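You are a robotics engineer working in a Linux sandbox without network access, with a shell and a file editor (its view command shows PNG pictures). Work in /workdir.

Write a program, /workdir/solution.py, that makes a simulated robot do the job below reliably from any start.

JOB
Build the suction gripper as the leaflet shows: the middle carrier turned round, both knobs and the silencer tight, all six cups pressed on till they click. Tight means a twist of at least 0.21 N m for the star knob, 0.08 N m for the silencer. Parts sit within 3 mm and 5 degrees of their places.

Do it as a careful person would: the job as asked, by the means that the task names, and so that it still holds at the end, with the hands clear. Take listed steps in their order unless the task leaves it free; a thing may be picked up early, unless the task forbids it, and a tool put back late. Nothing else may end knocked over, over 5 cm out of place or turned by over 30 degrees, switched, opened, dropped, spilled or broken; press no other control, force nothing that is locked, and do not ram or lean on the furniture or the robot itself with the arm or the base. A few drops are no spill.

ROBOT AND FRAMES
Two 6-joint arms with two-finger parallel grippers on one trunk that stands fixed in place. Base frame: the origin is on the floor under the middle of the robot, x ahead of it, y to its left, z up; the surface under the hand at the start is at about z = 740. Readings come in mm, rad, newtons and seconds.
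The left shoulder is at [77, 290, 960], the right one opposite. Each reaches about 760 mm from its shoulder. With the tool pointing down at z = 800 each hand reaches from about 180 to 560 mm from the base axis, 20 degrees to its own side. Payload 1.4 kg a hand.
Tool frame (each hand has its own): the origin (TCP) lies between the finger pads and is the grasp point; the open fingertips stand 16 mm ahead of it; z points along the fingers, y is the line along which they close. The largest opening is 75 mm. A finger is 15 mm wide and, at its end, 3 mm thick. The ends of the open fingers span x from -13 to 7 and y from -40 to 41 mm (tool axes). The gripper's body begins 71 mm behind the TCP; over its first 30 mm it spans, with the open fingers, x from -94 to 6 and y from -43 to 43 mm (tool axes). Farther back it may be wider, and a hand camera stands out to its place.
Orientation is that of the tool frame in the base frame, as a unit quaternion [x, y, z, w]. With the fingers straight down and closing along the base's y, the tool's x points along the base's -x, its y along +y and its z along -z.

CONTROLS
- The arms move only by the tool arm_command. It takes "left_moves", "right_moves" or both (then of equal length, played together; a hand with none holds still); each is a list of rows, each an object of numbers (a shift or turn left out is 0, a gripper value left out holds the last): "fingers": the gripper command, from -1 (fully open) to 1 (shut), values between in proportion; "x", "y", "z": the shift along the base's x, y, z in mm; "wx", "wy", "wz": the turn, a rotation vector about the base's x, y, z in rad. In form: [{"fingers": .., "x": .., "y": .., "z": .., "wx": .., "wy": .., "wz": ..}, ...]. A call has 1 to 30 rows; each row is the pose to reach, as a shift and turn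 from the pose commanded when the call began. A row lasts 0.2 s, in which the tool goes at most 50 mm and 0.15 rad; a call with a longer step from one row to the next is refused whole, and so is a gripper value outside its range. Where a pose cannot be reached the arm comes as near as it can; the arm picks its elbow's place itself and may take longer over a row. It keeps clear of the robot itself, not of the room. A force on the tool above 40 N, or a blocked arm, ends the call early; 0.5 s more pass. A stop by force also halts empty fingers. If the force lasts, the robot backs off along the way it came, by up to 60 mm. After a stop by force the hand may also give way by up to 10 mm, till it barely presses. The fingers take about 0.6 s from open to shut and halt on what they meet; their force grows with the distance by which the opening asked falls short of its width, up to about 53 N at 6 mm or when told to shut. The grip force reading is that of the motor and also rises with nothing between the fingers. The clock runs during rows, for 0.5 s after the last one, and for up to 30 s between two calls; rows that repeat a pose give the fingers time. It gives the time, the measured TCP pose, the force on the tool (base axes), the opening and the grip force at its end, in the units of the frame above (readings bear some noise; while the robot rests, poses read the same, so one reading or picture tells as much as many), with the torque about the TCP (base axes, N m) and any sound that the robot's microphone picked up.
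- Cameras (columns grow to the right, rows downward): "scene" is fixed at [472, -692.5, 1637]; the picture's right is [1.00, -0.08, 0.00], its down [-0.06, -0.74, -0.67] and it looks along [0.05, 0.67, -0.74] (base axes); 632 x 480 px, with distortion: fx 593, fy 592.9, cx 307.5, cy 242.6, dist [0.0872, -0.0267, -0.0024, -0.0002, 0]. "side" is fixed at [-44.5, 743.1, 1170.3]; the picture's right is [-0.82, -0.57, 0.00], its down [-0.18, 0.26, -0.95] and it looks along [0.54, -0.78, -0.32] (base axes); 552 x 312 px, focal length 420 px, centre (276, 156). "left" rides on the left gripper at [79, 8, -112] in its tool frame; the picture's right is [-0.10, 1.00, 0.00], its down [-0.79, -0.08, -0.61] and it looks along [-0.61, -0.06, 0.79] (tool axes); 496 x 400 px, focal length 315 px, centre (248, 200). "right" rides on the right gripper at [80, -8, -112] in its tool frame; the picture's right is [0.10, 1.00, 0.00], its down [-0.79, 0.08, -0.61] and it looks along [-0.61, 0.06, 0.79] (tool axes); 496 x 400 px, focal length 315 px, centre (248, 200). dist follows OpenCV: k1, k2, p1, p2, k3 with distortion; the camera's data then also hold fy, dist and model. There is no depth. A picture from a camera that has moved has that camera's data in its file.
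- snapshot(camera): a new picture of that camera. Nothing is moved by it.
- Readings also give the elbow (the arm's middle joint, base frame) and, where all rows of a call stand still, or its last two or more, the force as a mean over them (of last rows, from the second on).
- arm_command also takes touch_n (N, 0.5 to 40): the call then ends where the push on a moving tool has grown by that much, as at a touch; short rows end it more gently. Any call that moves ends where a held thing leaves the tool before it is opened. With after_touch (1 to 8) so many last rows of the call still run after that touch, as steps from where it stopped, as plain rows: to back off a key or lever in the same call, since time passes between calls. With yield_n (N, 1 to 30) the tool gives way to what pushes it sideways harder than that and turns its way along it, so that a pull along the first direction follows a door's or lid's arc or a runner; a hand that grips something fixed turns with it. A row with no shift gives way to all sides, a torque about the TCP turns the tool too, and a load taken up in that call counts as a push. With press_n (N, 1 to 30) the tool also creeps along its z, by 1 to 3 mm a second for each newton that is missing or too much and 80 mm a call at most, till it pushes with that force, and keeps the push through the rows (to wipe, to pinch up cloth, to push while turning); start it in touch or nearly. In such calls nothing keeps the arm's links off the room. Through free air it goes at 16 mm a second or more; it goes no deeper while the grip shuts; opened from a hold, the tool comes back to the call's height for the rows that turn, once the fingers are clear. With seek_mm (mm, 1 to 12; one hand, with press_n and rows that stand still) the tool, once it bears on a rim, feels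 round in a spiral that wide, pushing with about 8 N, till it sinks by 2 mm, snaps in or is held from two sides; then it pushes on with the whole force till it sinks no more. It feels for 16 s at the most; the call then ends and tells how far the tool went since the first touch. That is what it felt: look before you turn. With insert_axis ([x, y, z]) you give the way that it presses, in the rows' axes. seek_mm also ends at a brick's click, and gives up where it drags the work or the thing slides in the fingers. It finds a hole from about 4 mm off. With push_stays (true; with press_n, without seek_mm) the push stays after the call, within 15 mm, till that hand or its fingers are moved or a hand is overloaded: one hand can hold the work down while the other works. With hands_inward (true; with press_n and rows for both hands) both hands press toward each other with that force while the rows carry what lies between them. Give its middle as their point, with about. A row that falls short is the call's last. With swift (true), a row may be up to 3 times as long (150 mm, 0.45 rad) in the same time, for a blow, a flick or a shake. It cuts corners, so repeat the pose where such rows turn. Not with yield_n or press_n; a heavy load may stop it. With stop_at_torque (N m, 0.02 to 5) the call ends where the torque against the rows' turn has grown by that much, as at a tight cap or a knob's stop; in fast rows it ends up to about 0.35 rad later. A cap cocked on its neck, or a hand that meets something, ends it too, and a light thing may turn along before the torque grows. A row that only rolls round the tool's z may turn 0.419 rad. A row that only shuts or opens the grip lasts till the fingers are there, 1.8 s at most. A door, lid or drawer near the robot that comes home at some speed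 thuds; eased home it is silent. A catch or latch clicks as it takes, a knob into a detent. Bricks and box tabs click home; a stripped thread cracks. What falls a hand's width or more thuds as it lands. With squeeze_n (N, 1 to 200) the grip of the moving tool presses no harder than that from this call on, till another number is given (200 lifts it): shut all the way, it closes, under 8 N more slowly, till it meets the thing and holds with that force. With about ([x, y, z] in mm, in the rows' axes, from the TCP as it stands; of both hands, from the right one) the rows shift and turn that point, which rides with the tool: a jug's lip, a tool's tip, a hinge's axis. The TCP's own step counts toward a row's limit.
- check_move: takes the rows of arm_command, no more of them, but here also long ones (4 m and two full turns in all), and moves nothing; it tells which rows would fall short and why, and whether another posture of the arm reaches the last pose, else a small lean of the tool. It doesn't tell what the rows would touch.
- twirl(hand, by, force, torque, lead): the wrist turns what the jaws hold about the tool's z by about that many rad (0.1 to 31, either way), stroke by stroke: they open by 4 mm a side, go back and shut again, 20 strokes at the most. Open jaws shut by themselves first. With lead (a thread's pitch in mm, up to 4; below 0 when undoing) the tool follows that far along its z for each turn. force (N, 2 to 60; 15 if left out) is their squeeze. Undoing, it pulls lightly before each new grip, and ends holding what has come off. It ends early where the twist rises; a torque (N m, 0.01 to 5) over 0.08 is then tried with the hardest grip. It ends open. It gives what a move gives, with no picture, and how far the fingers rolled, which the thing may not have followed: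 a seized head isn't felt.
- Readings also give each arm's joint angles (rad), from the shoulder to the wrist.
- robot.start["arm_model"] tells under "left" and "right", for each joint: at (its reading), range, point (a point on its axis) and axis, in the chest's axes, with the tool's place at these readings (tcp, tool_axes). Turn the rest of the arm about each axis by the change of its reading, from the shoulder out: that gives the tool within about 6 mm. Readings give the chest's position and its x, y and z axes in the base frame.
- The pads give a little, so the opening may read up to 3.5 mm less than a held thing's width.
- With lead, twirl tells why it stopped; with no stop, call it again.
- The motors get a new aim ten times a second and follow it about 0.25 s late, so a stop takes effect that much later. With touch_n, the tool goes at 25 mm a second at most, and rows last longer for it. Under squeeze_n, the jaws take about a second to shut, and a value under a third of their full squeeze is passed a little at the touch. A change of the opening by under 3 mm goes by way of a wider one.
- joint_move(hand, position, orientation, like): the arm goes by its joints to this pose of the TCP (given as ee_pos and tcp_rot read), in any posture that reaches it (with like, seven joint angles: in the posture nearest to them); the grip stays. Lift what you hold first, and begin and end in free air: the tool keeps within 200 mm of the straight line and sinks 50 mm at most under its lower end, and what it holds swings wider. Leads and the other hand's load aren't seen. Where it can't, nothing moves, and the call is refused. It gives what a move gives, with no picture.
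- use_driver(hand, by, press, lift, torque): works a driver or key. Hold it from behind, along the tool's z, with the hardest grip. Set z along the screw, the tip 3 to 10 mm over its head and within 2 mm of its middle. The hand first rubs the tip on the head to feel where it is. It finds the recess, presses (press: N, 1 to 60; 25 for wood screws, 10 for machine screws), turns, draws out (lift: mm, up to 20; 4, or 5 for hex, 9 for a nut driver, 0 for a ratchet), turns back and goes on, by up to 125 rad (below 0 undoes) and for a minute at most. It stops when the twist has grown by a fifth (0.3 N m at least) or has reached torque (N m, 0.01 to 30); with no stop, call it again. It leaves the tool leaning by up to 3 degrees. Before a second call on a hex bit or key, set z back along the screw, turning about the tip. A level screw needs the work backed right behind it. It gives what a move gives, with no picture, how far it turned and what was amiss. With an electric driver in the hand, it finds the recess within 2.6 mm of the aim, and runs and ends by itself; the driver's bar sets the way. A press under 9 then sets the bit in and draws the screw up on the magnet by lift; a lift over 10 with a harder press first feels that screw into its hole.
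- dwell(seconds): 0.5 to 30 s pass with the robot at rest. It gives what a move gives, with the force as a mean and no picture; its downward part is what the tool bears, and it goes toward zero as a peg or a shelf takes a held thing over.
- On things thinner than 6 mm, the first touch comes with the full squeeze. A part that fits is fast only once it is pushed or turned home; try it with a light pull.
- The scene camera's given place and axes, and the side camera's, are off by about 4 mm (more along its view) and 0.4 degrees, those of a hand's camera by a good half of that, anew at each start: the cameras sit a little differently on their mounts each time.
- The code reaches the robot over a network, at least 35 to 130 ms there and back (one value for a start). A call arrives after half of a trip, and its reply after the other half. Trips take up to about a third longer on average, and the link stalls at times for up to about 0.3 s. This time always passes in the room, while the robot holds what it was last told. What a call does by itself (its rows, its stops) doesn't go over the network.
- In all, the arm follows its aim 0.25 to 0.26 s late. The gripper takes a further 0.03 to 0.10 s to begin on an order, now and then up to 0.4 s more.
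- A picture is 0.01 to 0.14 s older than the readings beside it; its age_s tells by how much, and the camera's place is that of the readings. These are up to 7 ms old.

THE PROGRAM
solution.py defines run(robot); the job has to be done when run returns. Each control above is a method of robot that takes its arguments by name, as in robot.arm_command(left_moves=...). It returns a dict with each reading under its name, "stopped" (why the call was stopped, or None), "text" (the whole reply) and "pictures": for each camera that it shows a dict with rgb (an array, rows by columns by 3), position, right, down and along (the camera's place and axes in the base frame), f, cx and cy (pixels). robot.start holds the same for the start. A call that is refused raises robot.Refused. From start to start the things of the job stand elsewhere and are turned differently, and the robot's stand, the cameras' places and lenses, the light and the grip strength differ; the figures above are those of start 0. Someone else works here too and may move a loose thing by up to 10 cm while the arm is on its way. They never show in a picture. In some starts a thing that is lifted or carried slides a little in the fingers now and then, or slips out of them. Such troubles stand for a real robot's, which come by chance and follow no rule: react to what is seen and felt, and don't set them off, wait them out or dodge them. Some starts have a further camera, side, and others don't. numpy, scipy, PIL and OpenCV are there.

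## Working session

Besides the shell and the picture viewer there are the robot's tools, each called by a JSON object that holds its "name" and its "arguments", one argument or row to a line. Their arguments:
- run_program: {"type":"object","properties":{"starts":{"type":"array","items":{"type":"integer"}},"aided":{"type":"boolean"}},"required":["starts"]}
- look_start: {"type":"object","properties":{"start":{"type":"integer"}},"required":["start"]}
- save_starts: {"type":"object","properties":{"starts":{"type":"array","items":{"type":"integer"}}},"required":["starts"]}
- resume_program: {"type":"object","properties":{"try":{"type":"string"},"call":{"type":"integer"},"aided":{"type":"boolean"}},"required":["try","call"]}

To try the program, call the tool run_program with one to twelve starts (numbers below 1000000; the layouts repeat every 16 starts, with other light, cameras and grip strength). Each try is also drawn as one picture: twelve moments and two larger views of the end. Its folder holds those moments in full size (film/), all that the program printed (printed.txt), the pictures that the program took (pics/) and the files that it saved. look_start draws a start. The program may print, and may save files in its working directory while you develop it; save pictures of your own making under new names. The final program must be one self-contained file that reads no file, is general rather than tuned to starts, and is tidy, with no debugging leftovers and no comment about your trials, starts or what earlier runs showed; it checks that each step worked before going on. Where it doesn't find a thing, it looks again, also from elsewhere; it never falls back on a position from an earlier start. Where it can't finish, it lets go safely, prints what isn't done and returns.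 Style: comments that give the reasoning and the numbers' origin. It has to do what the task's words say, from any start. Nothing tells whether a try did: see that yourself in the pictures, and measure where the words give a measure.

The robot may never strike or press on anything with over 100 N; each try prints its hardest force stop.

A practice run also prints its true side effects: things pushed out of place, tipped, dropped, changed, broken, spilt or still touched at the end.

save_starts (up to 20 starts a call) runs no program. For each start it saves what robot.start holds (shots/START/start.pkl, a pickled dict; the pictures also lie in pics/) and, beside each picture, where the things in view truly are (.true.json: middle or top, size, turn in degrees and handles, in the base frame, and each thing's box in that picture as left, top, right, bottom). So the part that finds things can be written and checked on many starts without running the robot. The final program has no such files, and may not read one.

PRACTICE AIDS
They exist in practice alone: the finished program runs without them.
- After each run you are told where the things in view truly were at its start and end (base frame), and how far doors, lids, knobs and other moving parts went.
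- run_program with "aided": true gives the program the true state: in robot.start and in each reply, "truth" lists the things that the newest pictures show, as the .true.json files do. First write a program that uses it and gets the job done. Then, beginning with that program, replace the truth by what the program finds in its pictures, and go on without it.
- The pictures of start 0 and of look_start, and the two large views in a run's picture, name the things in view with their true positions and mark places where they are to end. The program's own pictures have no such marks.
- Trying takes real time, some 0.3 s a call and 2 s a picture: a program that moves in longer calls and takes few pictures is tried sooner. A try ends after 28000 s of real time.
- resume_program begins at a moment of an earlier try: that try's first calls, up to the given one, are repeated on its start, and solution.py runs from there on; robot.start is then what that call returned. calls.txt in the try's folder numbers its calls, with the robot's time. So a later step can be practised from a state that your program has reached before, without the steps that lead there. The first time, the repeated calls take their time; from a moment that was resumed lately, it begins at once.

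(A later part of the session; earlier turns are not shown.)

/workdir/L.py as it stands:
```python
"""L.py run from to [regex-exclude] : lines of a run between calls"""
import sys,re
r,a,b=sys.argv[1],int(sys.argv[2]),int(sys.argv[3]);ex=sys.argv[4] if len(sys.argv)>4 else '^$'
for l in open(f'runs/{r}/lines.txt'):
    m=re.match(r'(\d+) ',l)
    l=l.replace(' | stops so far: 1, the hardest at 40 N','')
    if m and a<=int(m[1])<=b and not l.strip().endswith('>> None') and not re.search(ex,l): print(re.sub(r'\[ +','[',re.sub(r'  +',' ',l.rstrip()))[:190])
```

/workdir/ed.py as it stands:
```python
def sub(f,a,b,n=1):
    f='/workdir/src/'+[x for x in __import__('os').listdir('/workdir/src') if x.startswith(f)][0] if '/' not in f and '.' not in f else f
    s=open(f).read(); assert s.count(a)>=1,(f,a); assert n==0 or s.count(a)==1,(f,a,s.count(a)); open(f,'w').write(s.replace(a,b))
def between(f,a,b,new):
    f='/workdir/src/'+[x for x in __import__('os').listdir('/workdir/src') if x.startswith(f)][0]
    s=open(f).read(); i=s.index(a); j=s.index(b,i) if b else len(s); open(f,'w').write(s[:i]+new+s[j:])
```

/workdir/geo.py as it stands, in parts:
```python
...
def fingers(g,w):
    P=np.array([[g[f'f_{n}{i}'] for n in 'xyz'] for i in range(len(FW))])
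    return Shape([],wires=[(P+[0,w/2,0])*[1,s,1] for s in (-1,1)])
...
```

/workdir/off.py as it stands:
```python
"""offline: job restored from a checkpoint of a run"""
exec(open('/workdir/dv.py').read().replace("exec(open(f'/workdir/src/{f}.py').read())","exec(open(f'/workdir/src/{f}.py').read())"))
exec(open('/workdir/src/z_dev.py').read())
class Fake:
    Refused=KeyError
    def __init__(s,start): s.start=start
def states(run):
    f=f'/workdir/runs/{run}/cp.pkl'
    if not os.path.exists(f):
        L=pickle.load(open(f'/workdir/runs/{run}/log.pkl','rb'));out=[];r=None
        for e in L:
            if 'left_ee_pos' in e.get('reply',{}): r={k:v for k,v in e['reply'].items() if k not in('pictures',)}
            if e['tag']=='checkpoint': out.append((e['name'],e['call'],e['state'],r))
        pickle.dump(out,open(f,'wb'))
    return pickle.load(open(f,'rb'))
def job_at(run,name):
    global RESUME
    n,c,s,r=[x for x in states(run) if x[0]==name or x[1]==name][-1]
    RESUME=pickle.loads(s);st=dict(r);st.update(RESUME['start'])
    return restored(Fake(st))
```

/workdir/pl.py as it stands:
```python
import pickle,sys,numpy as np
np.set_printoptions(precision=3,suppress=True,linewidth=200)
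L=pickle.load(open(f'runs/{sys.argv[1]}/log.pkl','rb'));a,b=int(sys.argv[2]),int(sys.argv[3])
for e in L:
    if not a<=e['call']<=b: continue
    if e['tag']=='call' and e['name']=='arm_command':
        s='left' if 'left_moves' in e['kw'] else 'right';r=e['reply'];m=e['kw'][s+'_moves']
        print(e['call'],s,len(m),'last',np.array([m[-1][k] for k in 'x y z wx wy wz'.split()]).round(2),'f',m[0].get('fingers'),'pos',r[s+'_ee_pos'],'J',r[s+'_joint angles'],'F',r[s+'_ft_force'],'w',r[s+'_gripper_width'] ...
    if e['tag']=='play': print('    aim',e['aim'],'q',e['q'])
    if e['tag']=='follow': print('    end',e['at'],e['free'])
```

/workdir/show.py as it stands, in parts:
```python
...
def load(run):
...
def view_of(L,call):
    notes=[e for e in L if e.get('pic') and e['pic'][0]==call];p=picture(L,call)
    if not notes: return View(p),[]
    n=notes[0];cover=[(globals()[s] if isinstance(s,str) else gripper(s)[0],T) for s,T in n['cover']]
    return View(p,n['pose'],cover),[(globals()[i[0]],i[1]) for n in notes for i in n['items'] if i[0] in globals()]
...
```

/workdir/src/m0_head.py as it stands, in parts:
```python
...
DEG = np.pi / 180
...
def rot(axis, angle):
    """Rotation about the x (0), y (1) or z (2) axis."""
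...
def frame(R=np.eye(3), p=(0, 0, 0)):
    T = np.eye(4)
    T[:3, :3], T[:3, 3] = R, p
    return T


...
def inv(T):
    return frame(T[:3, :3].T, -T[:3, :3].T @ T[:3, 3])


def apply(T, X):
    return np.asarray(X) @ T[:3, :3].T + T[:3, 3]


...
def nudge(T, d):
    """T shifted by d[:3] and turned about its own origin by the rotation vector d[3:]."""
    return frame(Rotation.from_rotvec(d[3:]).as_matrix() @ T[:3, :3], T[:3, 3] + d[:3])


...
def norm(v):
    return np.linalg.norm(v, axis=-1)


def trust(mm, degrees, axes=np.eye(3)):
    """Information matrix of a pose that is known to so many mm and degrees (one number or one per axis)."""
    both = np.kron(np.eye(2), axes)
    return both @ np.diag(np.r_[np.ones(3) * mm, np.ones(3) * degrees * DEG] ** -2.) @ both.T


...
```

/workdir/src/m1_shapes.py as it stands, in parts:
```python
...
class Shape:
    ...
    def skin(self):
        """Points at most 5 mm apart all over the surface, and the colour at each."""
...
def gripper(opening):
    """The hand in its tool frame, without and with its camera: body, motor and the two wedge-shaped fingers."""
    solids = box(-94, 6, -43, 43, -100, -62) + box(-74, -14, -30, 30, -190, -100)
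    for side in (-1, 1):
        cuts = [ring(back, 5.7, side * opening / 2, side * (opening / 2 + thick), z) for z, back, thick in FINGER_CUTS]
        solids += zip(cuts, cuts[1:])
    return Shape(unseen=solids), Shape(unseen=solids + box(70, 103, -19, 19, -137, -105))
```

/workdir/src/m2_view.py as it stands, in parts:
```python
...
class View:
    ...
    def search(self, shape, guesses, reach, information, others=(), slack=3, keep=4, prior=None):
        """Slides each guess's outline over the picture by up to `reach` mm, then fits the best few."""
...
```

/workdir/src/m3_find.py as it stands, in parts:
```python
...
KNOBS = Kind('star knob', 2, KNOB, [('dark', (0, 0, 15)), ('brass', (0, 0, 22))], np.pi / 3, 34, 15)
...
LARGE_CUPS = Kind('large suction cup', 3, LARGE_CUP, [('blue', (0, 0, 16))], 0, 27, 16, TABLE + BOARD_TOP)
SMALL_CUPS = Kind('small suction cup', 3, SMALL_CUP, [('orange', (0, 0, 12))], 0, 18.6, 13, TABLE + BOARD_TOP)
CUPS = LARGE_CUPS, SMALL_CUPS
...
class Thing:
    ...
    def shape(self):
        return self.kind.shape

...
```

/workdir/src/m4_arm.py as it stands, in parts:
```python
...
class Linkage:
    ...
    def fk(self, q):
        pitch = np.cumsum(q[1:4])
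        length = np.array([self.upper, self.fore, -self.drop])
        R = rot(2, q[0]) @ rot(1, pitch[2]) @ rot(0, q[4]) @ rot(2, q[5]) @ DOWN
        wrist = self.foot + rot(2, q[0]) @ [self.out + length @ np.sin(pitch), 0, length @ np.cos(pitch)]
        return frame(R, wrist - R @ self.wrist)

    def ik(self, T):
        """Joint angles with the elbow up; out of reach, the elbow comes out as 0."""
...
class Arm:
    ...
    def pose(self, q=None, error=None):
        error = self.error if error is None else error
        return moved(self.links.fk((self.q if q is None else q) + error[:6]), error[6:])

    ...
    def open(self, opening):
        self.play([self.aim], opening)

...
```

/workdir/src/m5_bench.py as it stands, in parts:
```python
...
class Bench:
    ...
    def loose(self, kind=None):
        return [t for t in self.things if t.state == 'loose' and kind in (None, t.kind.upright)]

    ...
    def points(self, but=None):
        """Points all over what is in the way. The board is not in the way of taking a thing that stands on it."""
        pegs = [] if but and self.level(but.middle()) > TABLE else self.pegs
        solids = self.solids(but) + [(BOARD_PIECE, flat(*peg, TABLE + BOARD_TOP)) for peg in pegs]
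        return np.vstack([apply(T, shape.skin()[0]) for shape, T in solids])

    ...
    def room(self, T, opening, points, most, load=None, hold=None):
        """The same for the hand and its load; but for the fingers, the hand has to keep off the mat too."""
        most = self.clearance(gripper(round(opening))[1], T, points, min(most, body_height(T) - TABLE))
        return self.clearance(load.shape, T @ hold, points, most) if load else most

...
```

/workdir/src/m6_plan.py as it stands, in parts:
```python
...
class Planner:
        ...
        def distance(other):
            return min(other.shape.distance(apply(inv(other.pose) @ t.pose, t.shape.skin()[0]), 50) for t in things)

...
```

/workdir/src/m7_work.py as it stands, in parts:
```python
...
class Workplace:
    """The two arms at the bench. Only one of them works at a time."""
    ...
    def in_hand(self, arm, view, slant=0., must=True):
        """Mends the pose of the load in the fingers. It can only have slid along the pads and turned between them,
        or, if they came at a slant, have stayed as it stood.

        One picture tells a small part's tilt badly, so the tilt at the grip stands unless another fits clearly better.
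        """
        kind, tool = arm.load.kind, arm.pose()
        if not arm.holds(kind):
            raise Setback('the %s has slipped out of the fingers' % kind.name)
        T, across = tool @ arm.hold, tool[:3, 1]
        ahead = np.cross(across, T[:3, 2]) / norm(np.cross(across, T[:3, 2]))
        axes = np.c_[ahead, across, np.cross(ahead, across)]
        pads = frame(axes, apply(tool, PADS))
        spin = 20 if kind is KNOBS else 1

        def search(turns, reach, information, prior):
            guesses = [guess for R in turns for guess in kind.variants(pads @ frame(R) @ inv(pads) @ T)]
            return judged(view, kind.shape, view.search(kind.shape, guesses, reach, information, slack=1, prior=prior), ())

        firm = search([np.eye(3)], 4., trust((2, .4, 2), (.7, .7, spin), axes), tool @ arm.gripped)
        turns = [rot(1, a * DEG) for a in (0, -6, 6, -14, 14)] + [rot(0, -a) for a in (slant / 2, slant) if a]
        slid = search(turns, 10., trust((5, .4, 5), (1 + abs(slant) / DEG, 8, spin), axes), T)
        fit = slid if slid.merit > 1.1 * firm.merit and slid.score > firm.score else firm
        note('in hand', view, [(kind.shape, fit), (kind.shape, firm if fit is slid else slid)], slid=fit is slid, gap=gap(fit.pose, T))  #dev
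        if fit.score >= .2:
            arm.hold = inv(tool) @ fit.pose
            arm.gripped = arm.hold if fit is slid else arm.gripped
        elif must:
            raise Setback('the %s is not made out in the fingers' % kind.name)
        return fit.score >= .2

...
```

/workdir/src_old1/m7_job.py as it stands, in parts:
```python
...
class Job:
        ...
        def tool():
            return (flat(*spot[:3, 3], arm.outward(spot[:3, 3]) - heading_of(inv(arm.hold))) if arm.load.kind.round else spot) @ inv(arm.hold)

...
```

View /workdir/v/a.png

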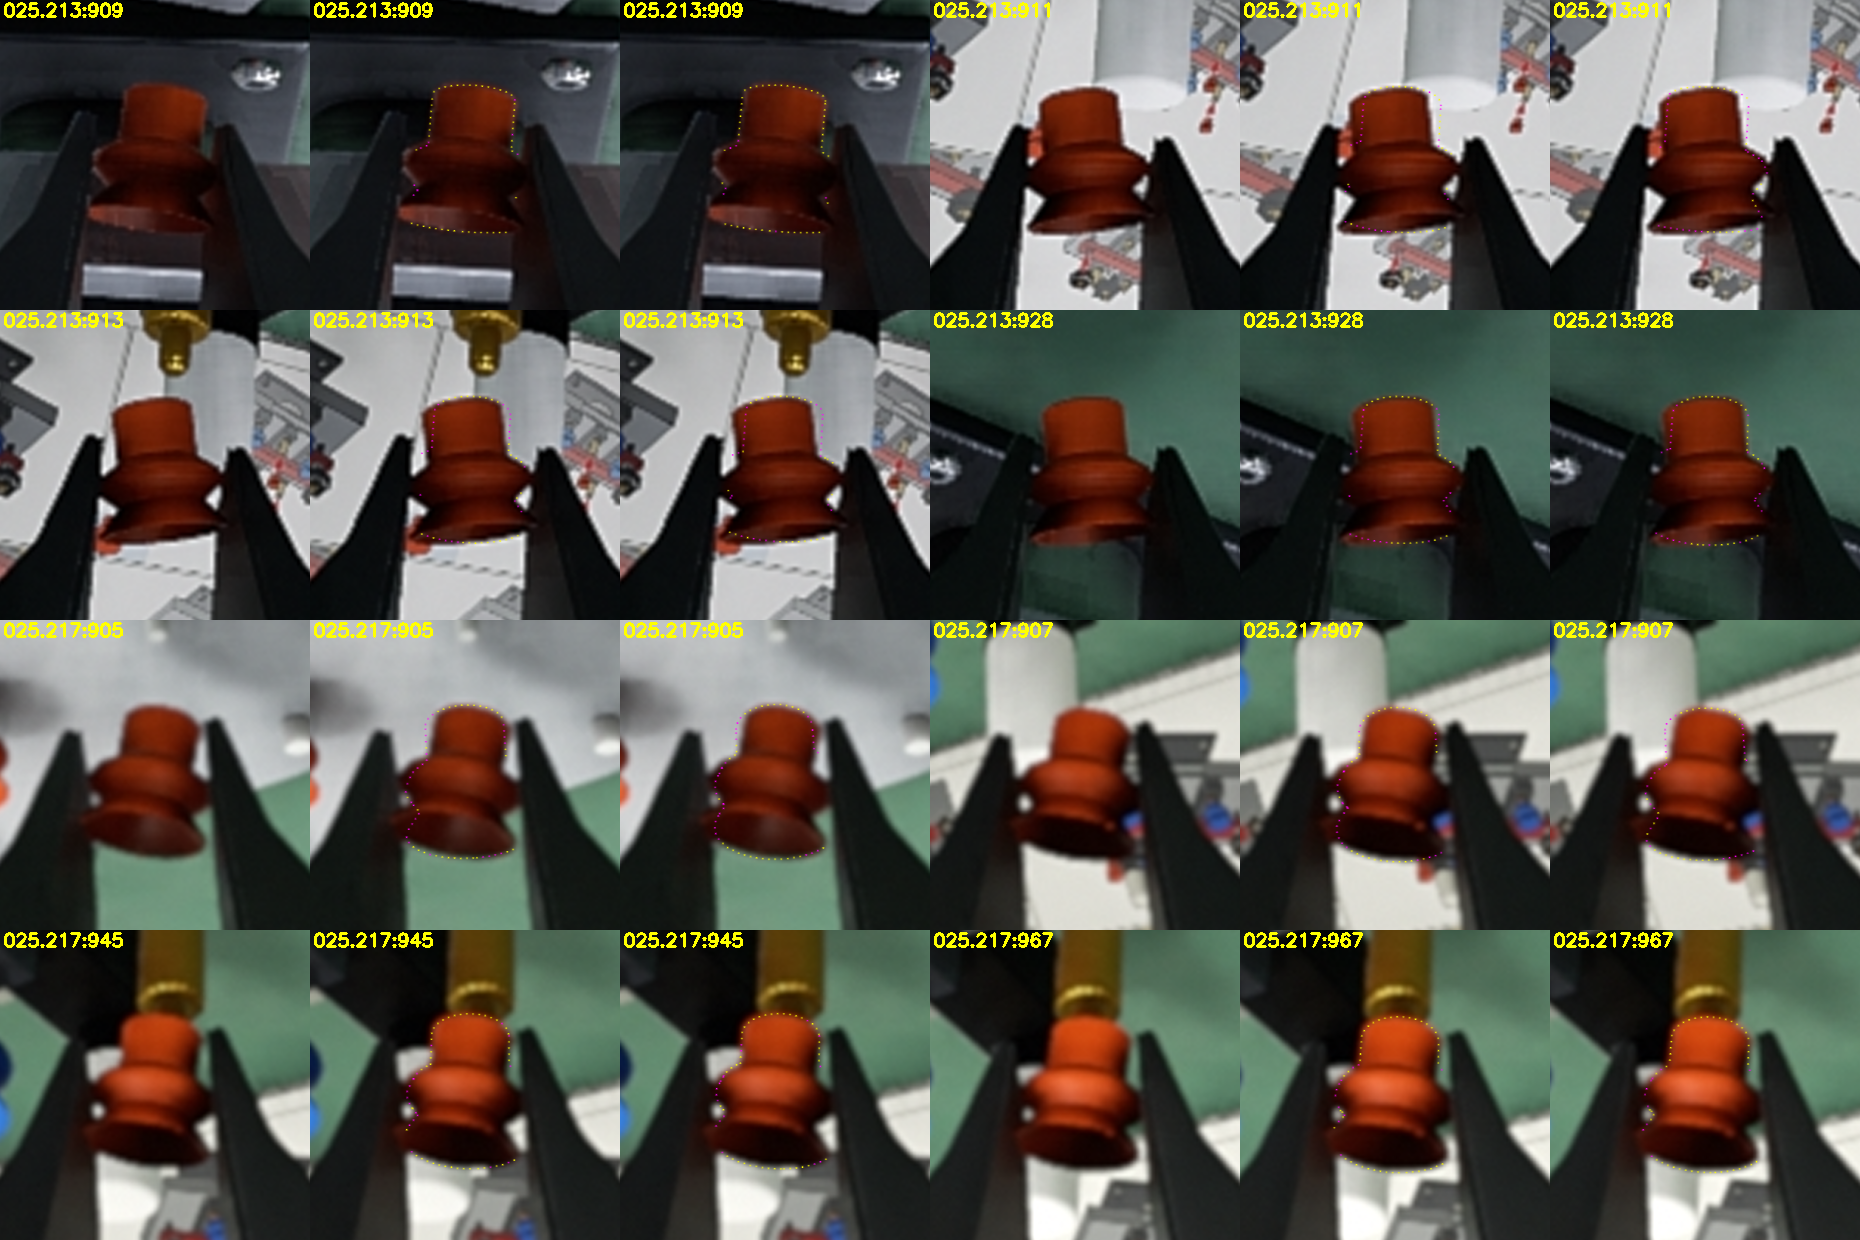

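```bash
cd /workdir && cat > /tmp/e.py <<'E'
from ed import *
sub('m7_work','''        """Mends the pose of the load in the fingers. It can only have slid along the pads and turned between them,
        or, if they came at a slant, have stayed as it stood.
''','''        """Mends the pose of the load in the fingers. It can have slid along the pads and turned between them.
        A cup can also be jammed askew, and any part can have stayed as it stood if the fingers came at a slant.
''')
sub('m7_work','''        turns = [rot(1, a * DEG) for a in (0, -6, 6, -14, 14)] + [rot(0, -a) for a in (slant / 2, slant) if a]
        slid = search(turns, 10., trust((5, .4, 5), (1 + abs(slant) / DEG, 8, spin), axes), T)
''','''        skews = [a for a in (-slant / 2, -slant) if a] + [-10 * DEG, 10 * DEG] * (kind in CUPS)
        turns = [rot(1, a * DEG) for a in (0, -6, 6, -14, 14)] + [rot(0, a) for a in skews]
        slid = search(turns, 10., trust((5, .4, 5), (1 + max(np.abs(skews), default=0) / DEG, 8, spin), axes), T)
''')
E
PYTHONPATH=. python3 /tmp/e.py; cat > g6.py <<'E'
"""replays the in-hand looks of cups with the present code"""
from show import *
import time,types,dv
last={}
dv.note=lambda tag,view=None,items=(),**k:last.update(k,items=items)
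K={'LARGE_CUP':LARGE_CUPS,'SMALL_CUP':SMALL_CUPS}
for run in sys.argv[1:]:
    L=load('025_start'+run);fresh=False;truth=None
    for e in L:
        if e['tag']=='grip': fresh=True
        if e['tag']=='call' and 'truth' in e['reply']: truth=e['reply']['truth']
        if e['tag']=='in hand' and e['items'][0][0] in K:
            kind=K[e['items'][0][0]];v,_=view_of(L,e['pic'][0]);F=e['items'][0][1];tool=v.cover[0][1];g=e['gap']
            if fresh:
                T=frame(Rotation.from_rotvec(-g[3:]).as_matrix()@F[:3,:3],F[:3,3]-g[:3]);hold=gripped=inv(tool)@T;fresh=False
            arm=types.SimpleNamespace(load=Thing(kind,T),pose=lambda:tool,holds=lambda k:True,hold=hold,gripped=gripped)
            Workplace.in_hand(None,arm,v,must=False);hold,gripped=arm.hold,arm.gripped;P=tool@hold
            t=min([t for t in truth if 'suction' in t['name']],key=lambda t:norm(np.array(t['centre'])-apply(P,kind.shape.middle)))
            tl=lambda T:np.degrees(np.arccos(min(1,T[2,2])))
            print(run,e['call'],kind.name[:5],'slid' if last['slid'] else '    ','score %.2f -> %.2f'%(e['items'][0][4],last['items'][0][1].score),'tilt old %.1f new %.1f true %d'%(tl(F),tl(P),t['tilt']),'moved %.1f'%norm(P[:3,3]-F[:3,3]),flush=True)
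E
export OMP_NUM_THREADS=1; (timeout 570 python3 g6.py 217 201 207 208 209 212 > /tmp/o1 2>&1 & timeout 570 python3 g6.py 213 214 215 216 218 219 > /tmp/o2 2>&1; wait); cat /tmp/o1 /tmp/o2 > /tmp/o; wc -l /tmp/o; awk '$NF>0.5 || /slid/' /tmp/o
```

```text
312 /tmp/o
217 905 small slid score 0.40 -> 0.55 tilt old 0.5 new 8.1 true 13 moved 2.1
217 907 small slid score 0.43 -> 0.57 tilt old 8.5 new 12.0 true 13 moved 4.1
217 909 small      score 0.40 -> 0.58 tilt old 0.5 new 14.1 true 14 moved 4.5
217 917 small      score 0.53 -> 0.60 tilt old 1.9 new 13.5 true 14 moved 3.4
217 920 small      score 0.45 -> 0.55 tilt old 0.6 new 11.9 true 12 moved 2.7
217 932 small      score 0.47 -> 0.57 tilt old 1.7 new 12.0 true 12 moved 3.3
217 935 small      score 0.45 -> 0.55 tilt old 0.7 new 10.1 true 10 moved 2.4
217 945 small      score 0.50 -> 0.54 tilt old 0.5 new 9.7 true 9 moved 2.9
217 948 small      score 0.58 -> 0.55 tilt old 3.1 new 9.8 true 9 moved 3.5
217 958 small      score 0.67 -> 0.58 tilt old 0.4 new 11.1 true 11 moved 3.6
217 961 small      score 0.67 -> 0.59 tilt old 0.3 new 11.0 true 11 moved 3.5
217 967 small      score 0.71 -> 0.62 tilt old 0.1 new 10.6 true 10 moved 3.5
217 970 small      score 0.64 -> 0.58 tilt old 0.1 new 10.8 true 10 moved 3.5
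217 982 small      score 0.64 -> 0.62 tilt old 0.6 new 10.8 true 10 moved 1.4
217 985 small      score 0.64 -> 0.61 tilt old 0.6 new 10.6 true 9 moved 1.3
217 988 small      score 0.58 -> 0.58 tilt old 0.5 new 10.6 true 9 moved 1.4
217 991 small      score 0.68 -> 0.57 tilt old 0.8 new 10.3 true 9 moved 1.9
201 740 large slid score 0.65 -> 0.67 tilt old 0.8 new 2.9 true 4 moved 0.3
201 861 small slid score 0.72 -> 0.79 tilt old 0.2 new 0.2 true 0 moved 0.2
207 838 large      score 0.57 -> 0.54 tilt old 0.1 new 0.8 true 1 moved 0.7
207 840 large      score 0.59 -> 0.55 tilt old 0.1 new 0.8 true 1 moved 0.6
207 852 large      score 0.58 -> 0.56 tilt old 0.3 new 0.7 true 1 moved 0.6
208 822 small slid score 0.62 -> 0.64 tilt old 0.4 new 0.6 true 1 moved 0.1
209 805 large slid score 0.81 -> 0.82 tilt old 0.3 new 0.8 true 1 moved 0.3
212 887 small slid score 0.62 -> 0.65 tilt old 2.4 new 3.0 true 3 moved 0.5
212 891 small      score 0.68 -> 0.66 tilt old 3.7 new 2.3 true 3 moved 1.0
212 898 small      score 0.51 -> 0.57 tilt old 0.3 new 2.4 true 0 moved 1.2
213 860 small slid score 0.48 -> 0.54 tilt old 2.2 new 3.0 true 3 moved 0.4
213 911 small slid score 0.42 -> 0.53 tilt old 6.4 new 8.6 true 10 moved 2.6
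213 913 small slid score 0.42 -> 0.66 tilt old 3.9 new 9.5 true 12 moved 9.6
213 925 small slid score 0.07 -> 0.25 tilt old 4.4 new 15.0 true 17 moved 16.7
213 928 small slid score 0.37 -> 0.73 tilt old 0.4 new 12.6 true 14 moved 11.6
213 954 small slid score 0.45 -> 0.48 tilt old 0.5 new 0.7 true 0 moved 0.1
214 766 large      score 0.68 -> 0.63 tilt old 1.3 new 2.4 true 3 moved 0.6
214 777 large slid score 0.66 -> 0.66 tilt old 2.4 new 2.8 true 0 moved 0.1
214 811 large slid score 0.53 -> 0.60 tilt old 2.4 new 3.2 true 2 moved 0.8
214 813 large      score 0.63 -> 0.61 tilt old 1.5 new 1.0 true 3 moved 0.8
215 752 large slid score 0.65 -> 0.69 tilt old 0.5 new 1.3 true 1 moved 0.3
216 958 small slid score 0.55 -> 0.59 tilt old 1.7 new 2.2 true 2 moved 0.3
218 902 small slid score 0.77 -> 0.87 tilt old 0.6 new 3.8 true 2 moved 0.5
218 908 small      score 0.74 -> 0.70 tilt old 0.5 new 2.9 true 1 moved 0.6
```

```bash
cd /workdir && sed -n 1,50p src/m7_work.py; sed -n 70,133p src/m5_bench.py
```

```text
# ---------------------------------------------------------------- looking round, taking and leaving

class Workplace:
    """The two arms at the bench. Only one of them works at a time."""

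    def __init__(self, robot):
        self.robot, self.bench = robot, Bench()
        self.arms = [Arm(robot, side) for side in ('left', 'right')]
        self.planner, self.visits = Planner(self.bench, self.arms), []

    # -------- getting about

    def park(self, arm):
        """Takes the arm to its own side, clear of the other arm's work and of the scene camera's view."""
        if not arm.parked:
            T = flat(250, 450 if arm.side == 'left' else -450, 980) @ frame(DOWN)
            if self.bench.base is not None:
                arm.follow(self.bench.way(arm, T))
            else:
                self.swing(arm, T)
            arm.parked = True

    def swing(self, arm, T):
        """A move high above the bench, before anything is known of it."""
        turn = Rotation.from_matrix(T[:3, :3]).as_quat()
        arm.read(self.robot.joint_move(hand=arm.side, position=T[:3, 3].tolist(), orientation=turn.tolist()))
        arm.aim, arm.parked = arm.links.ik(T), False

    def travel(self, arm, T, opening=None):
        for other in self.arms:
            if other is not arm:
                self.park(other)
        arm.follow(self.bench.way(arm, T), rest=2, opening=opening)

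    # -------- seeing

    def scene(self):
        for arm in self.arms:
            self.park(arm)
        return View(self.robot.snapshot(camera='scene')['pictures']['scene'])

    def overviews(self):
        """(picture of the bench, how far its heights may be off): the scene camera's, then the hand cameras'."""
        yield self.scene(), .01
        for arm in self.arms:
            self.swing(arm, frame(hand(0, 25 * DEG), (380, 60 if arm.side == 'left' else -60, 980)))
            yield arm.look(), 15.
            self.park(arm)
        shape = FITTED_BAR if slot.kind is BARS else slot.kind.shape
        self.assembly, slot.thing.state = joined((self.assembly, np.eye(4)), (shape, slot.pose)), 'joined'

    def solids(self, but=None, states=('loose', 'mounted')):
        return [(self.assembly, self.base)] + [(t.shape, t.pose) for t in self.things if t.state in states and t is not but]

    def points(self, but=None):
        """Points all over what is in the way. The board is not in the way of taking a thing that stands on it."""
        pegs = [] if but and self.level(but.middle()) > TABLE else self.pegs
        solids = self.solids(but) + [(BOARD_PIECE, flat(*peg, TABLE + BOARD_TOP)) for peg in pegs]
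        return np.vstack([apply(T, shape.skin()[0]) for shape, T in solids])

    def level(self, point):
        """The height of what lies under a point: the mat, or the peg board, which reaches 24 mm beyond its pegs."""
        on_board = self.pegs and cv2.pointPolygonTest(cv2.convexHull(np.float32(self.pegs)), point[:2].tolist(), True) > -24
        return TABLE + BOARD_TOP * bool(on_board)

    def hidden(self, thing, pose, camera):
        """The share of a thing at this pose that other things hide from a camera."""
        X = apply(pose, thing.shape.skin()[0][::7])
        return np.any([shape.hides(apply(inv(T), camera[:3, 3]), apply(inv(T), X), 2.) for shape, T in self.solids(thing)], 0).mean()

    def clearance(self, shape, T, points, most):
        """The least distance, up to `most`, from a shape to the points and to the leaflet."""
        most = shape.distance(apply(inv(T), points), most)
        return most if self.leaflet is None else LEAFLET.distance(apply(inv(self.leaflet) @ T, shape.corners), most)

    def room(self, T, opening, points, most, load=None, hold=None):
        """The same for the hand and its load; but for the fingers, the hand has to keep off the mat too."""
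        most = self.clearance(gripper(round(opening))[1], T, points, min(most, body_height(T) - TABLE))
        return self.clearance(load.shape, T @ hold, points, most) if load else most

    def crowding(self, T, opening, points, upright=False):
        """The cost of a grasp pose's nearness to other things, on the way in too; infinite under 2 mm."""
        way_in = [moved(T, UP * d) if upright else backed(T, d) for d in (0, 15, 35, HOVER)]
        room = 12.
        for U in way_in:
            room = self.room(U, opening, points, room)
            if room < 2:
                return np.inf
        return (12 - room) ** 2 / 12

    def way(self, arm, T):
        """Joint angles that take the arm to T: up, over and down, no higher than is needed for 20 mm of room."""
        points, here = self.points(), arm.pose()
        for level in (0, 860, 890, 920, 950, 980):
            rise, fall = (self.raised(arm, U, level) for U in (here, T))
            a, b = arm.joints(rise), arm.joints(fall)
            over = [a + s * (b - a) for s in eased(max(abs(b - a) / [.08, .08, .1, .13, .13, .14]))]
            poses = [arm.pose(q) for q in np.linspace(a, b, 3 * len(over))]
            low = min(U[2, 3] for U in poses) < TABLE + 60
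            if not low and all(self.room(U, arm.opening, points, 20, arm.load, arm.hold) >= 20 for U in poses):
                break
        return ((arm.line(rise, 30) if rise is not here else []) + over
                + (arm.line(T, 25, fall) if fall is not T else []))

    @staticmethod
    def raised(arm, T, level):
        """T lifted to the level, and drawn in toward the shoulder as far as the arm's reach demands."""
        if level < T[2, 3] + 5:
            return T
        inward = -rot(2, arm.outward(T[:3, 3]))[:, 0]
        lifted = (moved(T, UP * (level - T[2, 3]) + inward * d) for d in range(0, 200, 10))
        return next((U for U in lifted if arm.strain(U) < np.inf), T)
```

```bash
cd /workdir && cat > g7.py <<'E'
from off import *
job=job_at('025_start209','fit the left knob');arm=job.arms[1];b=job.bench
L=pickle.load(open('runs/025_start209/log.pkl','rb'))
knob=[t for t in b.things if t.state=='mounted'][0];loose=[t for t in b.loose(KNOBS)][0]
pts=b.points(loose);kp=apply(knob.pose,knob.shape.skin()[0])
np.set_printoptions(precision=2,suppress=True,linewidth=200)
for e in L:
    if e['tag']=='call' and e['call'] in (326,327):
        print([l for l in e['reply']['text'].split('\n') if 'stopped' in l or 'force' in l and 'right' in l or 'right_elbow' in l])
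        if e['call']==326: start=arm.links.fk([x for x in L if x['tag']=='play' and x['call']==324][0]['aim'])
        else: start=arm.links.fk([x for x in L if x['tag']=='play' and x['call']==326][0]['aim'])
        for i,m in enumerate(e['kw']['right_moves']):
            q=arm.links.ik(nudge(start,np.array([m[k] for k in 'x y z wx wy wz'.split()])));T=arm.pose(q)
            X=apply(inv(T),kp);k=np.argmin(norm(X-[-45,0,-80]))
            if i%2==0 or e['call']==327: print(e['call'],i+1,T[:3,3].round(),q,'room %.0f'%b.room(T,35,pts,60),'knob %.0f'%gripper(35)[1].distance(X,99),X.mean(0).round())
q=[x for x in L if x['tag']=='play' and x['call']==327][0]['q'];T=arm.pose(q);print(q,T[:3,3],b.room(T,35,pts,60),apply(inv(T),kp).mean(0))
E
python3 g7.py; sed -n 1,120p src/m6_plan.py
```

```text
['right_ft_force: [1.0, -4.7, 7.6]', 'right_finger_force: 58.6', 'right_elbow: [265.9, -162.8, 1092.0]']
326 1 [571. -55. 799.] [ 0.22  1.19  0.65 -2.14  0.57 -1.36] room 0 knob 35 [ 55. -53. -42.]
326 3 [563. -59. 839.] [ 0.22  1.08  0.7  -2.08  0.57 -1.34] room 14 knob 20 [ 36. -57.  -6.]
326 5 [558. -61. 899.] [ 0.22  0.98  0.66 -1.96  0.59 -1.34] room 40 knob 40 [  7. -73.  43.]
326 7 [548. -66. 952.] [ 0.21  0.91  0.59 -1.81  0.59 -1.33] room 60 knob 64 [-20. -81.  88.]
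326 9 [542. -69. 983.] [ 0.21  0.89  0.49 -1.7   0.59 -1.33] room 60 knob 87 [-36. -86. 116.]
326 11 [ 537.  -71. 1006.] [ 0.21  0.89  0.4  -1.6   0.59 -1.33] room 60 knob 99 [-48. -90. 135.]
326 13 [515. -62. 956.] [ 0.26  0.94  0.46 -1.59  0.52 -1.19] room 60 knob 72 [-34. -47. 100.]
326 15 [486. -55. 924.] [ 0.31  0.96  0.5  -1.56  0.44 -1.  ] room 50 knob 50 [-37. -18.  72.]
326 17 [470. -54. 907.] [ 0.35  0.98  0.52 -1.55  0.39 -0.88] room 40 knob 40 [-44.  -5.  54.]
326 19 [452. -54. 890.] [ 0.39  0.99  0.55 -1.53  0.34 -0.76] room 35 knob 35 [-55.   4.  35.]
326 21 [433. -56. 874.] [ 0.43  1.01  0.57 -1.52  0.29 -0.63] room 31 knob 31 [-68.   8.  15.]
326 23 [415. -61. 859.] [ 0.47  1.03  0.6  -1.5   0.23 -0.5 ] room 28 knob 28 [-82.   6.  -6.]
326 25 [398. -67. 845.] [ 0.51  1.04  0.63 -1.48  0.17 -0.36] room 15 knob 15 [-94.  -3. -26.]
326 27 [383. -74. 834.] [ 0.55  1.06  0.66 -1.47  0.11 -0.23] room 2 knob 2 [-103.  -18.  -45.]
326 29 [370. -82. 825.] [ 0.59  1.08  0.69 -1.45  0.05 -0.09] room -2 knob -2 [-107.  -37.  -62.]
['right_ft_force: [-1.9, 1.6, -1.3]', 'right_finger_force: 58.0', 'right_elbow: [247.0, -129.7, 1082.3]', 'stopped in row 8 (right hand): the force on the tool passed its limit at 40 N (the readings are from after the stop); the commanded pose is now the measured one']
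327 1 [355. -92. 804.] [ 0.64  1.07  0.8  -1.52 -0.02  0.02] room 4 knob 4 [-104.  -60.  -87.]
327 2 [351. -96. 801.] [ 0.66  1.08  0.82 -1.52 -0.05  0.08] room 4 knob 13 [-101.  -71.  -93.]
327 3 [347. -99. 799.] [ 0.68  1.09  0.83 -1.51 -0.07  0.14] room 3 knob 24 [-96. -82. -98.]
327 4 [ 344. -102.  797.] [ 0.7   1.09  0.84 -1.51 -0.1   0.19] room 2 knob 34 [ -89.  -92. -102.]
327 5 [ 341. -105.  795.] [ 0.72  1.1   0.86 -1.5  -0.12  0.25] room 1 knob 39 [ -82. -102. -106.]
327 6 [ 339. -108.  793.] [ 0.73  1.11  0.87 -1.5  -0.14  0.3 ] room 5 knob 41 [ -74. -110. -108.]
327 7 [ 336. -110.  792.] [ 0.75  1.11  0.88 -1.5  -0.17  0.35] room 10 knob 44 [ -66. -118. -111.]
327 8 [ 333. -114.  790.] [ 0.78  1.12  0.9  -1.49 -0.2   0.44] room 21 knob 48 [ -48. -130. -113.]
327 9 [ 331. -117.  788.] [ 0.8   1.13  0.91 -1.48 -0.23  0.51] room 34 knob 52 [ -31. -138. -115.]
327 10 [ 330. -119.  787.] [ 0.82  1.14  0.93 -1.48 -0.26  0.57] room 29 knob 53 [ -17. -143. -115.]
327 11 [ 330. -119.  787.] [ 0.82  1.14  0.93 -1.48 -0.26  0.57] room 29 knob 53 [ -17. -143. -115.]
327 12 [ 330. -119.  787.] [ 0.82  1.14  0.93 -1.48 -0.26  0.57] room 29 knob 53 [ -17. -143. -115.]
[ 0.74  1.09  0.8  -1.46 -0.21  0.28] [ 356.43 -103.9   814.19] 2.1679632375775384 [ -79.93 -101.46  -73.66]


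# ---------------------------------------------------------------- places in the assembly, and plans to fill them

class Slot:
    """A part's place in the base's frame.

    rise:   how far above it the part first meets its pin, stud or stem
    thread: how far above it the part comes to rest before it is turned
    twist:  what counts as tight, in N m
    """

    def __init__(self, name, kind, pose, rise, thread=0., twist=0.):
        self.name, self.kind, self.pose, self.rise, self.thread, self.twist = name, kind, pose, rise, thread, twist
        self.thing = None


def leaflet_slots():
    """The leaflet's steps in their order. The tall stems point to the ejector, but for the middle carrier's."""
    rows = [('right', -SLOT, 1), ('middle', 0, -1), ('left', SLOT, 1)]
    on_bar = CARRIER_TOP + BAR_TOP
    return (
        [Slot(name + ' carrier', CARRIERS, flat(0, y, 0, 0 if way > 0 else np.pi), PIN_TOP) for name, y, way in rows]
        + [Slot('clamp bar', BARS, flat(0, 0, CARRIER_TOP, np.pi / 2), STUD_TOP - CARRIER_TOP)]
        + [Slot(name + ' knob', KNOBS, flat(0, y, on_bar), STUD_TOP - on_bar, 7.2, .21)
           for name, y in (('right', -STUD), ('left', STUD))]
        + [Slot('silencer', SILENCERS, flat(NIPPLE, 0, 0), NIPPLE_TOP, 3.8, .08)]
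        + [Slot(name + ' large cup', LARGE_CUPS, flat(-way * STEM, y, 26), 7.) for name, y, way in rows[::-1]]
        + [Slot(name + ' small cup', SMALL_CUPS, flat(way * STEM, y, 44), 7.) for name, y, way in rows[::-1]])


def cheapest(offers, surcharge):
    """The best (cost, choice) of the offers. The surcharge is slow to work out, so it is asked only while it can matter."""
    best = np.inf, None
    for cost, choice in sorted(offers, key=lambda offer: offer[0]):
        if cost >= best[0]:
            break
        cost += surcharge(*choice)
        if cost < best[0]:
            best = cost, choice
    return best


class Planner:
    """Chooses arm, grasp and, where no one grasp serves both ends, a free spot on the mat to change the grip."""
    DETOUR = 4.5    # what putting a thing down and taking it again counts, in the units of the grasps' costs
    SPOTS = list(itertools.product(range(330, 500, 40), range(-360, 401, 40)))

    def __init__(self, bench, arms):
        self.bench, self.arms = bench, arms
        self.tried = []     # arm and tool pose of each grasp that has come to nothing for the slot at hand

    @staticmethod
    def reaching(arm, T):
        """The cost of taking or leaving a part with the tool at T, as far as the arm's reach goes."""
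        cost = arm.strain(T)
        return cost if cost == np.inf else cost + (arm.strain(backed(T, HOVER)) + arm.strain(moved(T, UP * 25))) / 2

    def peering(self, arm, thing, pose, T):
        """The cost of how much of a thing is hidden at the two looks on the way in to T."""
        return sum(weight * self.bench.hidden(thing, pose, backed(T, distance) @ arm.mount)
                   for distance, weight in ((HOVER, 6), (CLOSE, 20)))

    def sweep(self, arm, T, axis, kind, points):
        """How far the hand can turn about a screw's axis from T, clockwise (below 0) and back."""
        ends = []
        for step in (-5 * DEG, 5 * DEG):
            angle = 0.
            while abs(angle) < 89 * DEG:
                U = turned(T, axis, angle + step)
                if arm.strain(U) > 2 or self.bench.room(U, kind.opening, points, 6) < 6:
                    break
                angle += step
            ends.append(angle)
        return ends

    def ending(self, slot, arm, hold, points):
        """The cost of fitting a part that is held so, and the part's best pose in the base's frame."""
        base, kind = self.bench.base, slot.kind
        axis = apply(base, slot.pose[:3, 3])
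        if kind is BARS and (inv(hold) @ np.r_[PADS, 1])[0] * np.cos(heading_of(inv(hold))) > -12:
            return np.inf, None     # neither hole would show
        points = points[points[:, 2] > axis[2] + 1.5]       # the fingers stay above what the part sits on
        if kind.round:
            straight = arm.outward(axis) - heading_of(base @ slot.pose @ inv(hold))
            # Seen from the side, with a lean beyond 25 degrees, a knob's distance is misjudged by up to 2 mm.
            flat_view = (kind is KNOBS) * (max(0, np.arccos(-hold[2, 2]) / DEG - 25) / 7) ** 2
            turns = [(straight + a * DEG, abs(a) / 20 + flat_view) for a in (0, -20, 20, -40, 40)]
        else:
            turns = [(a, 0) for a in np.arange(0, 6, kind.period)]
        offers = []
        for turn, cost in turns:
            goal = slot.pose @ flat(0, 0, 0, turn)
            T = base @ goal @ inv(hold)
            offers.append((cost + arm.strain(T) + arm.strain(moved(T, UP * (slot.rise + 12))), (goal, T)))
        cost, choice = cheapest(offers, lambda goal, T: self.bench.crowding(T, kind.opening, points, upright=True))
        if choice and slot.twist:
            first_turn = -self.sweep(arm, choice[1], axis, kind, points)[0]
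            cost += max(0, 30 - first_turn / DEG) / 8
        return cost, choice and choice[0]

    def around(self, slot):
        """The points that can be in the way of fingers at a mounted part."""
        points = self.bench.points(slot.thing)
        return points[points[:, 2] > PLATE + slot.pose[2, 3] + 1.5]

    def screwing(self, slot):
        """(arm, grasp, least heading, greatest heading) for the longest strokes on a part that is on its thread."""
        kind, axis = slot.kind, slot.thing.pose[:3, 3]
        points, offers = self.around(slot), []
        for arm, lean in itertools.product(self.arms, (10, 15, 20, 25, 30, 35, 40, 42.5, 45)):
            grasp, outward = Grasp(kind, 0, lean * DEG), arm.outward(axis)
            T = flat(*apply(self.bench.base, slot.pose[:3, 3]), outward) @ grasp.holding
            if self.reaching(arm, T) + self.bench.crowding(T, kind.opening, points) < np.inf:
                lo, hi = self.sweep(arm, T, axis, kind, points)
                stroke = (hi - lo + .01) // kind.period * kind.period if kind.period else hi - lo
                if stroke > 15 * DEG:
                    offers.append((20 / stroke + grasp.cost, (arm, grasp, outward + lo, outward + hi)))
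        if not offers:
            raise Setback('neither hand can turn the %s' % slot.name)
```

```bash
cd /workdir && python3 L.py 025_start207 78 112 "base \(|survey" | cut -c1-220; python3 pl.py 025_start207 81 87 | grep -v "^    " | cut -c1-260;  python3 L.py 025_start215 68 100 "base \(|survey" | cut -c1-220; sed -n 120,230p src/m6_plan.py
```

```text
79 sight (0.83 377 0.77) gap=[-0.2 1.5 0.5 0.2 -0.1 0.3]
80 taking miss=[-0.9 0.4 -1.1 0. 0.2 -0. ]
81 grip width=21.70 force=57.20
83 SETBACK why=the cup carrier has slipped out of the fingers
84 >> stopped in row 1 (left hand): the held thing left the tool; the commanded pose is now the measured one | stopped in row 1 (left hand): the held thing left the tool; the commanded pose 
84 SETBACK why=the left arm was stopped: stopped in row 1 (left hand): the held thing left the tool; the commanded pose is now the measured one
95 inspect (0.84 368 0.81) at=[410.7 322.3 761.7] all=up:0.73 F0:0.24 F1:0.24
95 inspect (0.84 367 0.58) at=[409.8 323.2 762.1] all=up:0.73 F0:0.24 F1:0.24
95 inspect (0.86 375 0.79) at=[411.4 323.6 764.7] all=up:0.73 F0:0.24 F1:0.24
95 plan direct=1.94 take=[0. inf] final=0.00
95 plan side=left at=[410.7 322.6] lean=20.00 tilt=0.00 along=0 spot=False
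97 sight (0.81 299 0.72) (0.55 213 0.37) gap=[-1.3 3. 2.5 -0.2 0.7 0.2]
99 sight (0.84 388 0.76) gap=[0.7 -0.7 0.1 0.2 -0.2 -0.2]
100 taking miss=[1. 0.7 1.3 0.3 -0.4 0.1]
101 grip width=21.80 force=57.40
103 in hand (0.77 344 0.69) (0.77 344 0.69) slid=False gap=[-0. 0. 0.2 0. 0.4 -0.2]
104 == above middle carrier (441 s, clock 258)
105 in hand (0.76 336 0.70) (0.76 337 0.70) slid=False gap=[0. 0.1 0. 0.1 -0.1 0.1]
105 off off=[-4.1 1.8 26.6 0.3 1.2 -0.1] height=26.56
107 in hand (0.77 343 0.73) (0.77 344 0.74) slid=False gap=[-0.1 0. 0.1 0. -0.1 -0. ]
107 off off=[-1.8 1.3 15.4 0.1 0.3 -0.2] height=15.44
81 left 1 last [0. 0. 0. 0. 0. 0.] f 1.0 pos [418.8, 321.4, 758.9] J [-0.002, 0.599, 0.0, 1.976, 0.55, 1.95, 1.658] F [-0.7, -1.6, 1.9] w 21.7
82 left 7 last [10.12 -0.15 41.15  0.   -0.04 -0.  ] f None pos [419.2, 322.7, 785.5] J [-0.005, 0.531, 0.0, 1.957, 0.634, 1.95, 1.656] F [0.1, -1.2, -2.8] w 0.0
84 left 2 last [-4.36 -1.21 -7.81 -0.    0.01  0.  ] f None pos [419.2, 322.2, 784.6] J [-0.005, 0.532, 0.0, 1.958, 0.63, 1.948, 1.658] F [-0.7, -0.9, -0.1] w 0.0
85 left 2 last [0. 0. 0. 0. 0. 0.] f None pos [419.1, 322.2, 784.7] J [-0.005, 0.531, 0.0, 1.958, 0.63, 1.948, 1.658] F [-0.4, -0.4, -0.5] w 0.0
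86 left 1 last [0. 0. 0. 0. 0. 0.] f 0.6266666666666667 pos [419.1, 322.2, 784.7] J [-0.005, 0.531, 0.0, 1.958, 0.63, 1.948, 1.658] F [1.0, -0.7, 0.1] w 13.9
87 left 9 last [  4.85 -19.49  51.11  -0.01  -0.02   0.  ] f None pos [418.1, 304.9, 827.7] J [0.042, 0.442, 0.0, 1.894, 0.805, 1.944, 1.709] F [0.0, 0.4, -2.7] w 13.9
69 sight (0.81 307 0.73) (0.54 215 0.38) gap=[-0.8 0.8 -0.1 0.2 0.2 -0. ]
71 sight (0.83 380 0.77) gap=[0.3 2.5 0.2 0. -0.1 0.2]
72 taking miss=[-0.4 -0.6 -1.3 0. 0.2 -0.1]
73 grip width=21.20 force=59.90
74 >> stopped in row 7 (left hand): the held thing left the tool; the commanded pose is now the measured one | stopped in row 7 (left hand): the held thing left the tool; the commanded pose 
74 SETBACK why=the left arm was stopped: stopped in row 7 (left hand): the held thing left the tool; the commanded pose is now the measured one
85 inspect (0.83 371 0.81) at=[488.3 319.1 764.2] all=up:0.76 F0:0.20 F1:0.20
85 inspect (0.85 384 0.72) at=[488. 321.2 765.5] all=up:0.76 F0:0.20 F1:0.20
85 inspect (0.83 369 0.75) at=[488.2 319.9 766.1] all=up:0.76 F0:0.20 F1:0.20
85 plan direct=1.89 take=[0. 3.4] final=0.00
85 plan side=left at=[488.5 319.2] lean=30.00 tilt=0.00 along=0 spot=False
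87 sight (0.82 301 0.77) (0.54 197 0.36) gap=[-0.9 1.2 1.3 -0.1 0.5 0.1]
89 sight (0.76 312 0.70) gap=[0.3 1.9 0.2 -0.1 0.1 0.3]
90 taking miss=[-1.2 -0.2 0.4 0.3 0.3 -0. ]
91 grip width=21.60 force=59.60
93 in hand (0.75 295 0.74) (0.77 302 0.76) slid=False gap=[0. -0.5 0. 0.1 -0. 0.2]
94 == above middle carrier (404 s, clock 238)
95 in hand (0.70 274 0.66) (0.70 276 0.66) slid=False gap=[-0.6 0. 0.5 -0.1 0.3 -0. ]
95 off off=[-3.9 3.3 27.6 0.5 1.9 -0.2] height=27.56
97 in hand (0.69 272 0.64) (0.69 273 0.64) slid=False gap=[0. 0. -0. 0. 0. -0.]
97 off off=[0.8 0.4 14.5 -0.7 -0.1 0. ] height=14.53
            raise Setback('neither hand can turn the %s' % slot.name)
        return min(offers, key=lambda offer: offer[0])[1]

    def righting(self, kind, arm, hold, points):
        """The cost of setting a fallen part, held so, on its feet; and the pose in which to let it go."""
        lowest = np.vstack([kind.shape.corners, apply(inv(hold), gripper(round(kind.opening))[1].corners)])
        for short, sense in itertools.product(range(0, kind.leeway + 1, 5), (1, -1) if kind.period < 6 else (1,)):
            U = grounded(frame(rot(kind.axis, sense * (kind.turn + short) * DEG)), lowest)
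            held = U @ inv(hold)
            if apply(U, kind.shape.corners)[:, 2].min() < 3 and body_height(held) >= 8:
                cost, spot = self.refuge(arm, kind, held, points)
                return cost + short / 5, None if spot is None else spot @ U
        return np.inf, None

    def plan(self, things, purpose):
        """(arm, thing, grasp, spot) or None. A spot is where the thing has to be put down first.

        purpose(arm, hold, points) gives the cost of what is to be done with the thing, and its pose then.
        """
        kind, endings = things[0].kind, {}
        points = {thing: self.bench.points(thing) for thing in things + [None]}

        def ending(arm, grasp):
            if (grasp.side or grasp.along) and kind not in (CARRIERS, BARS):    # it may hang askew on its round sides
                return np.inf
            key = (arm, grasp.lean) if kind.round else (arm, grasp.lean, grasp.heading, grasp.along)
            if key not in endings:
                endings[key] = purpose(arm, inv(grasp.holding), points[None])[0]
            return endings[key]

        def crowding(arm, thing, grasp):
            T = thing.pose @ grasp.closing
            cost = self.bench.crowding(T, kind.opening, points[thing])
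            cost += sum(2 * np.exp(-(norm(gap(T, U)[3:]) / .4) ** 2) for other, U in self.tried if other is arm)
            return cost if cost == np.inf else cost + self.peering(arm, thing, thing.pose, T)

        offers = [(grasp.cost + self.reaching(arm, thing.pose @ grasp.closing), (arm, thing, grasp))
                  for arm, thing, grasp in itertools.product(self.arms, things, grasps(kind))]
        offers = [offer for offer in offers if offer[0] < np.inf]
        direct = cheapest([(cost + ending(way[0], way[2]), way) for cost, way in offers], crowding)
        takings = [cheapest([offer for offer in offers if offer[1][0] is arm], crowding) for arm in self.arms]
        finals = sorted(((g.cost + ending(arm, g), (arm, g)) for g in grasps(kind) for arm in self.arms
                         if not (g.side or g.along or kind.round and g.heading)), key=lambda offer: offer[0])[:6]
        note('plan', direct=direct[0], take=[t[0] for t in takings], final=finals[0][0])  #dev
        relay = None
        if direct[0] > min(cost for cost, _ in takings) + finals[0][0] + self.DETOUR:
            relay = self.relay(kind, [taking for taking in takings if taking[1]], finals, points)
        return relay or (direct[1] and direct[1] + (None,))

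    def clearing(self, things):
        """A plan that takes the nearest neighbour of things that no hand gets at to a free spot; or None."""
        def distance(other):
            return min(other.shape.distance(apply(inv(other.pose) @ t.pose, t.shape.skin()[0]), 50) for t in things)

        for other in sorted(self.bench.loose(), key=distance):
            plan = other not in things and distance(other) < 50 and self.plan([other], lambda *_: (0, None))
            spot = plan and self.refuge(plan[0], other.kind, plan[2].holding, self.bench.points())[1]
            if plan and spot is not None:
                return plan[:3] + (spot,)

    def hooking(self, bar):
        """(arm, tool pose, pull) to draw a bar in, best by an end, with the shut fingers set 20 mm behind it; or None."""
        points, offers = self.bench.points(bar), []
        for arm, along, lean in itertools.product(self.arms, range(-80, 81, 40), (25, 35, 45)):
            at = apply(bar.pose, [along, 0, 0])
            away = bar.pose[:3, 1] * np.sign(bar.pose[:3, 1] @ (at - arm.links.foot))
            R = hand(arm.outward(at), lean * DEG)
            T = frame(R, at + 29 * away + 3 * UP - R @ FINGER_RIM[3])
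            offers.append((self.reaching(arm, T) - abs(along) / 40 + lean / 20, (arm, T, -75 * away)))

        def crowding(_, T, pull):
            return (self.bench.crowding(T, 0, points) + self.bench.crowding(moved(T, pull), 0, points)
                    + 10 - bar.shape.distance(apply(inv(moved(bar.pose, pull / 2)), points), 10))

        return cheapest(offers, crowding)[1]

    def spots(self, arm, kind, held, near):
        """(cost, spot) for all ways to leave a part with the tool at `held` in its frame, best close to a point."""
        for x, y in self.SPOTS:
            outward = arm.outward(np.array([x, y, 0])) - heading_of(held)
            for turn in np.arange(-180, 180, 45 if kind.round else 15) * DEG:
                spot = flat(x, y, TABLE, outward + turn)
                cost = self.reaching(arm, spot @ held) + abs(turn) * kind.round + norm(near[:2] - (x, y)) / 200
                if cost < np.inf:
                    yield cost, spot

    def relay(self, kind, takings, finals, points):
        """The first leg of the cheapest way over a free spot, from which a final grasp can take the thing."""
        def crowding(arm, thing, grasp, spot, other, retake):
            cost = self.squeezing_in(kind, spot, [spot @ grasp.holding, retake], points[thing])
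            return cost if cost == np.inf else cost + self.peering(other, thing, spot, retake)

        offers = []
        for first, (arm, thing, grasp) in takings:
            for (cost, spot), (more, (other, final)) in itertools.product(
                    self.spots(arm, kind, grasp.holding, thing.pose[:3, 3]), finals):
                retake = (flat(*spot[:3, 3], other.outward(spot[:3, 3])) if kind.round else spot) @ final.holding
                offers.append((first + cost + more + self.reaching(other, retake), (arm, thing, grasp, spot, other, retake)))
        choice = cheapest(offers, crowding)[1]
        return choice and choice[:4]

    def squeezing_in(self, kind, spot, tools, points):
        """The cost of a spot's nearness to other things, and of that of the tool poses that go with it."""
        return (20 * (30 - kind.shape.distance(apply(inv(spot), points), 30))
                + sum(self.bench.crowding(T, kind.opening, points) for T in tools))

    def refuge(self, arm, kind, held, points):
        """The cost of leaving a part nearby with the tool at `held` in the spot's frame, and the best spot."""
        offers = [(cost, (spot,)) for cost, spot in self.spots(arm, kind, held, arm.pose()[:3, 3])]
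        cost, choice = cheapest(offers, lambda spot: self.squeezing_in(kind, spot, [spot @ held], points))
        return cost, choice and choice[0]
```

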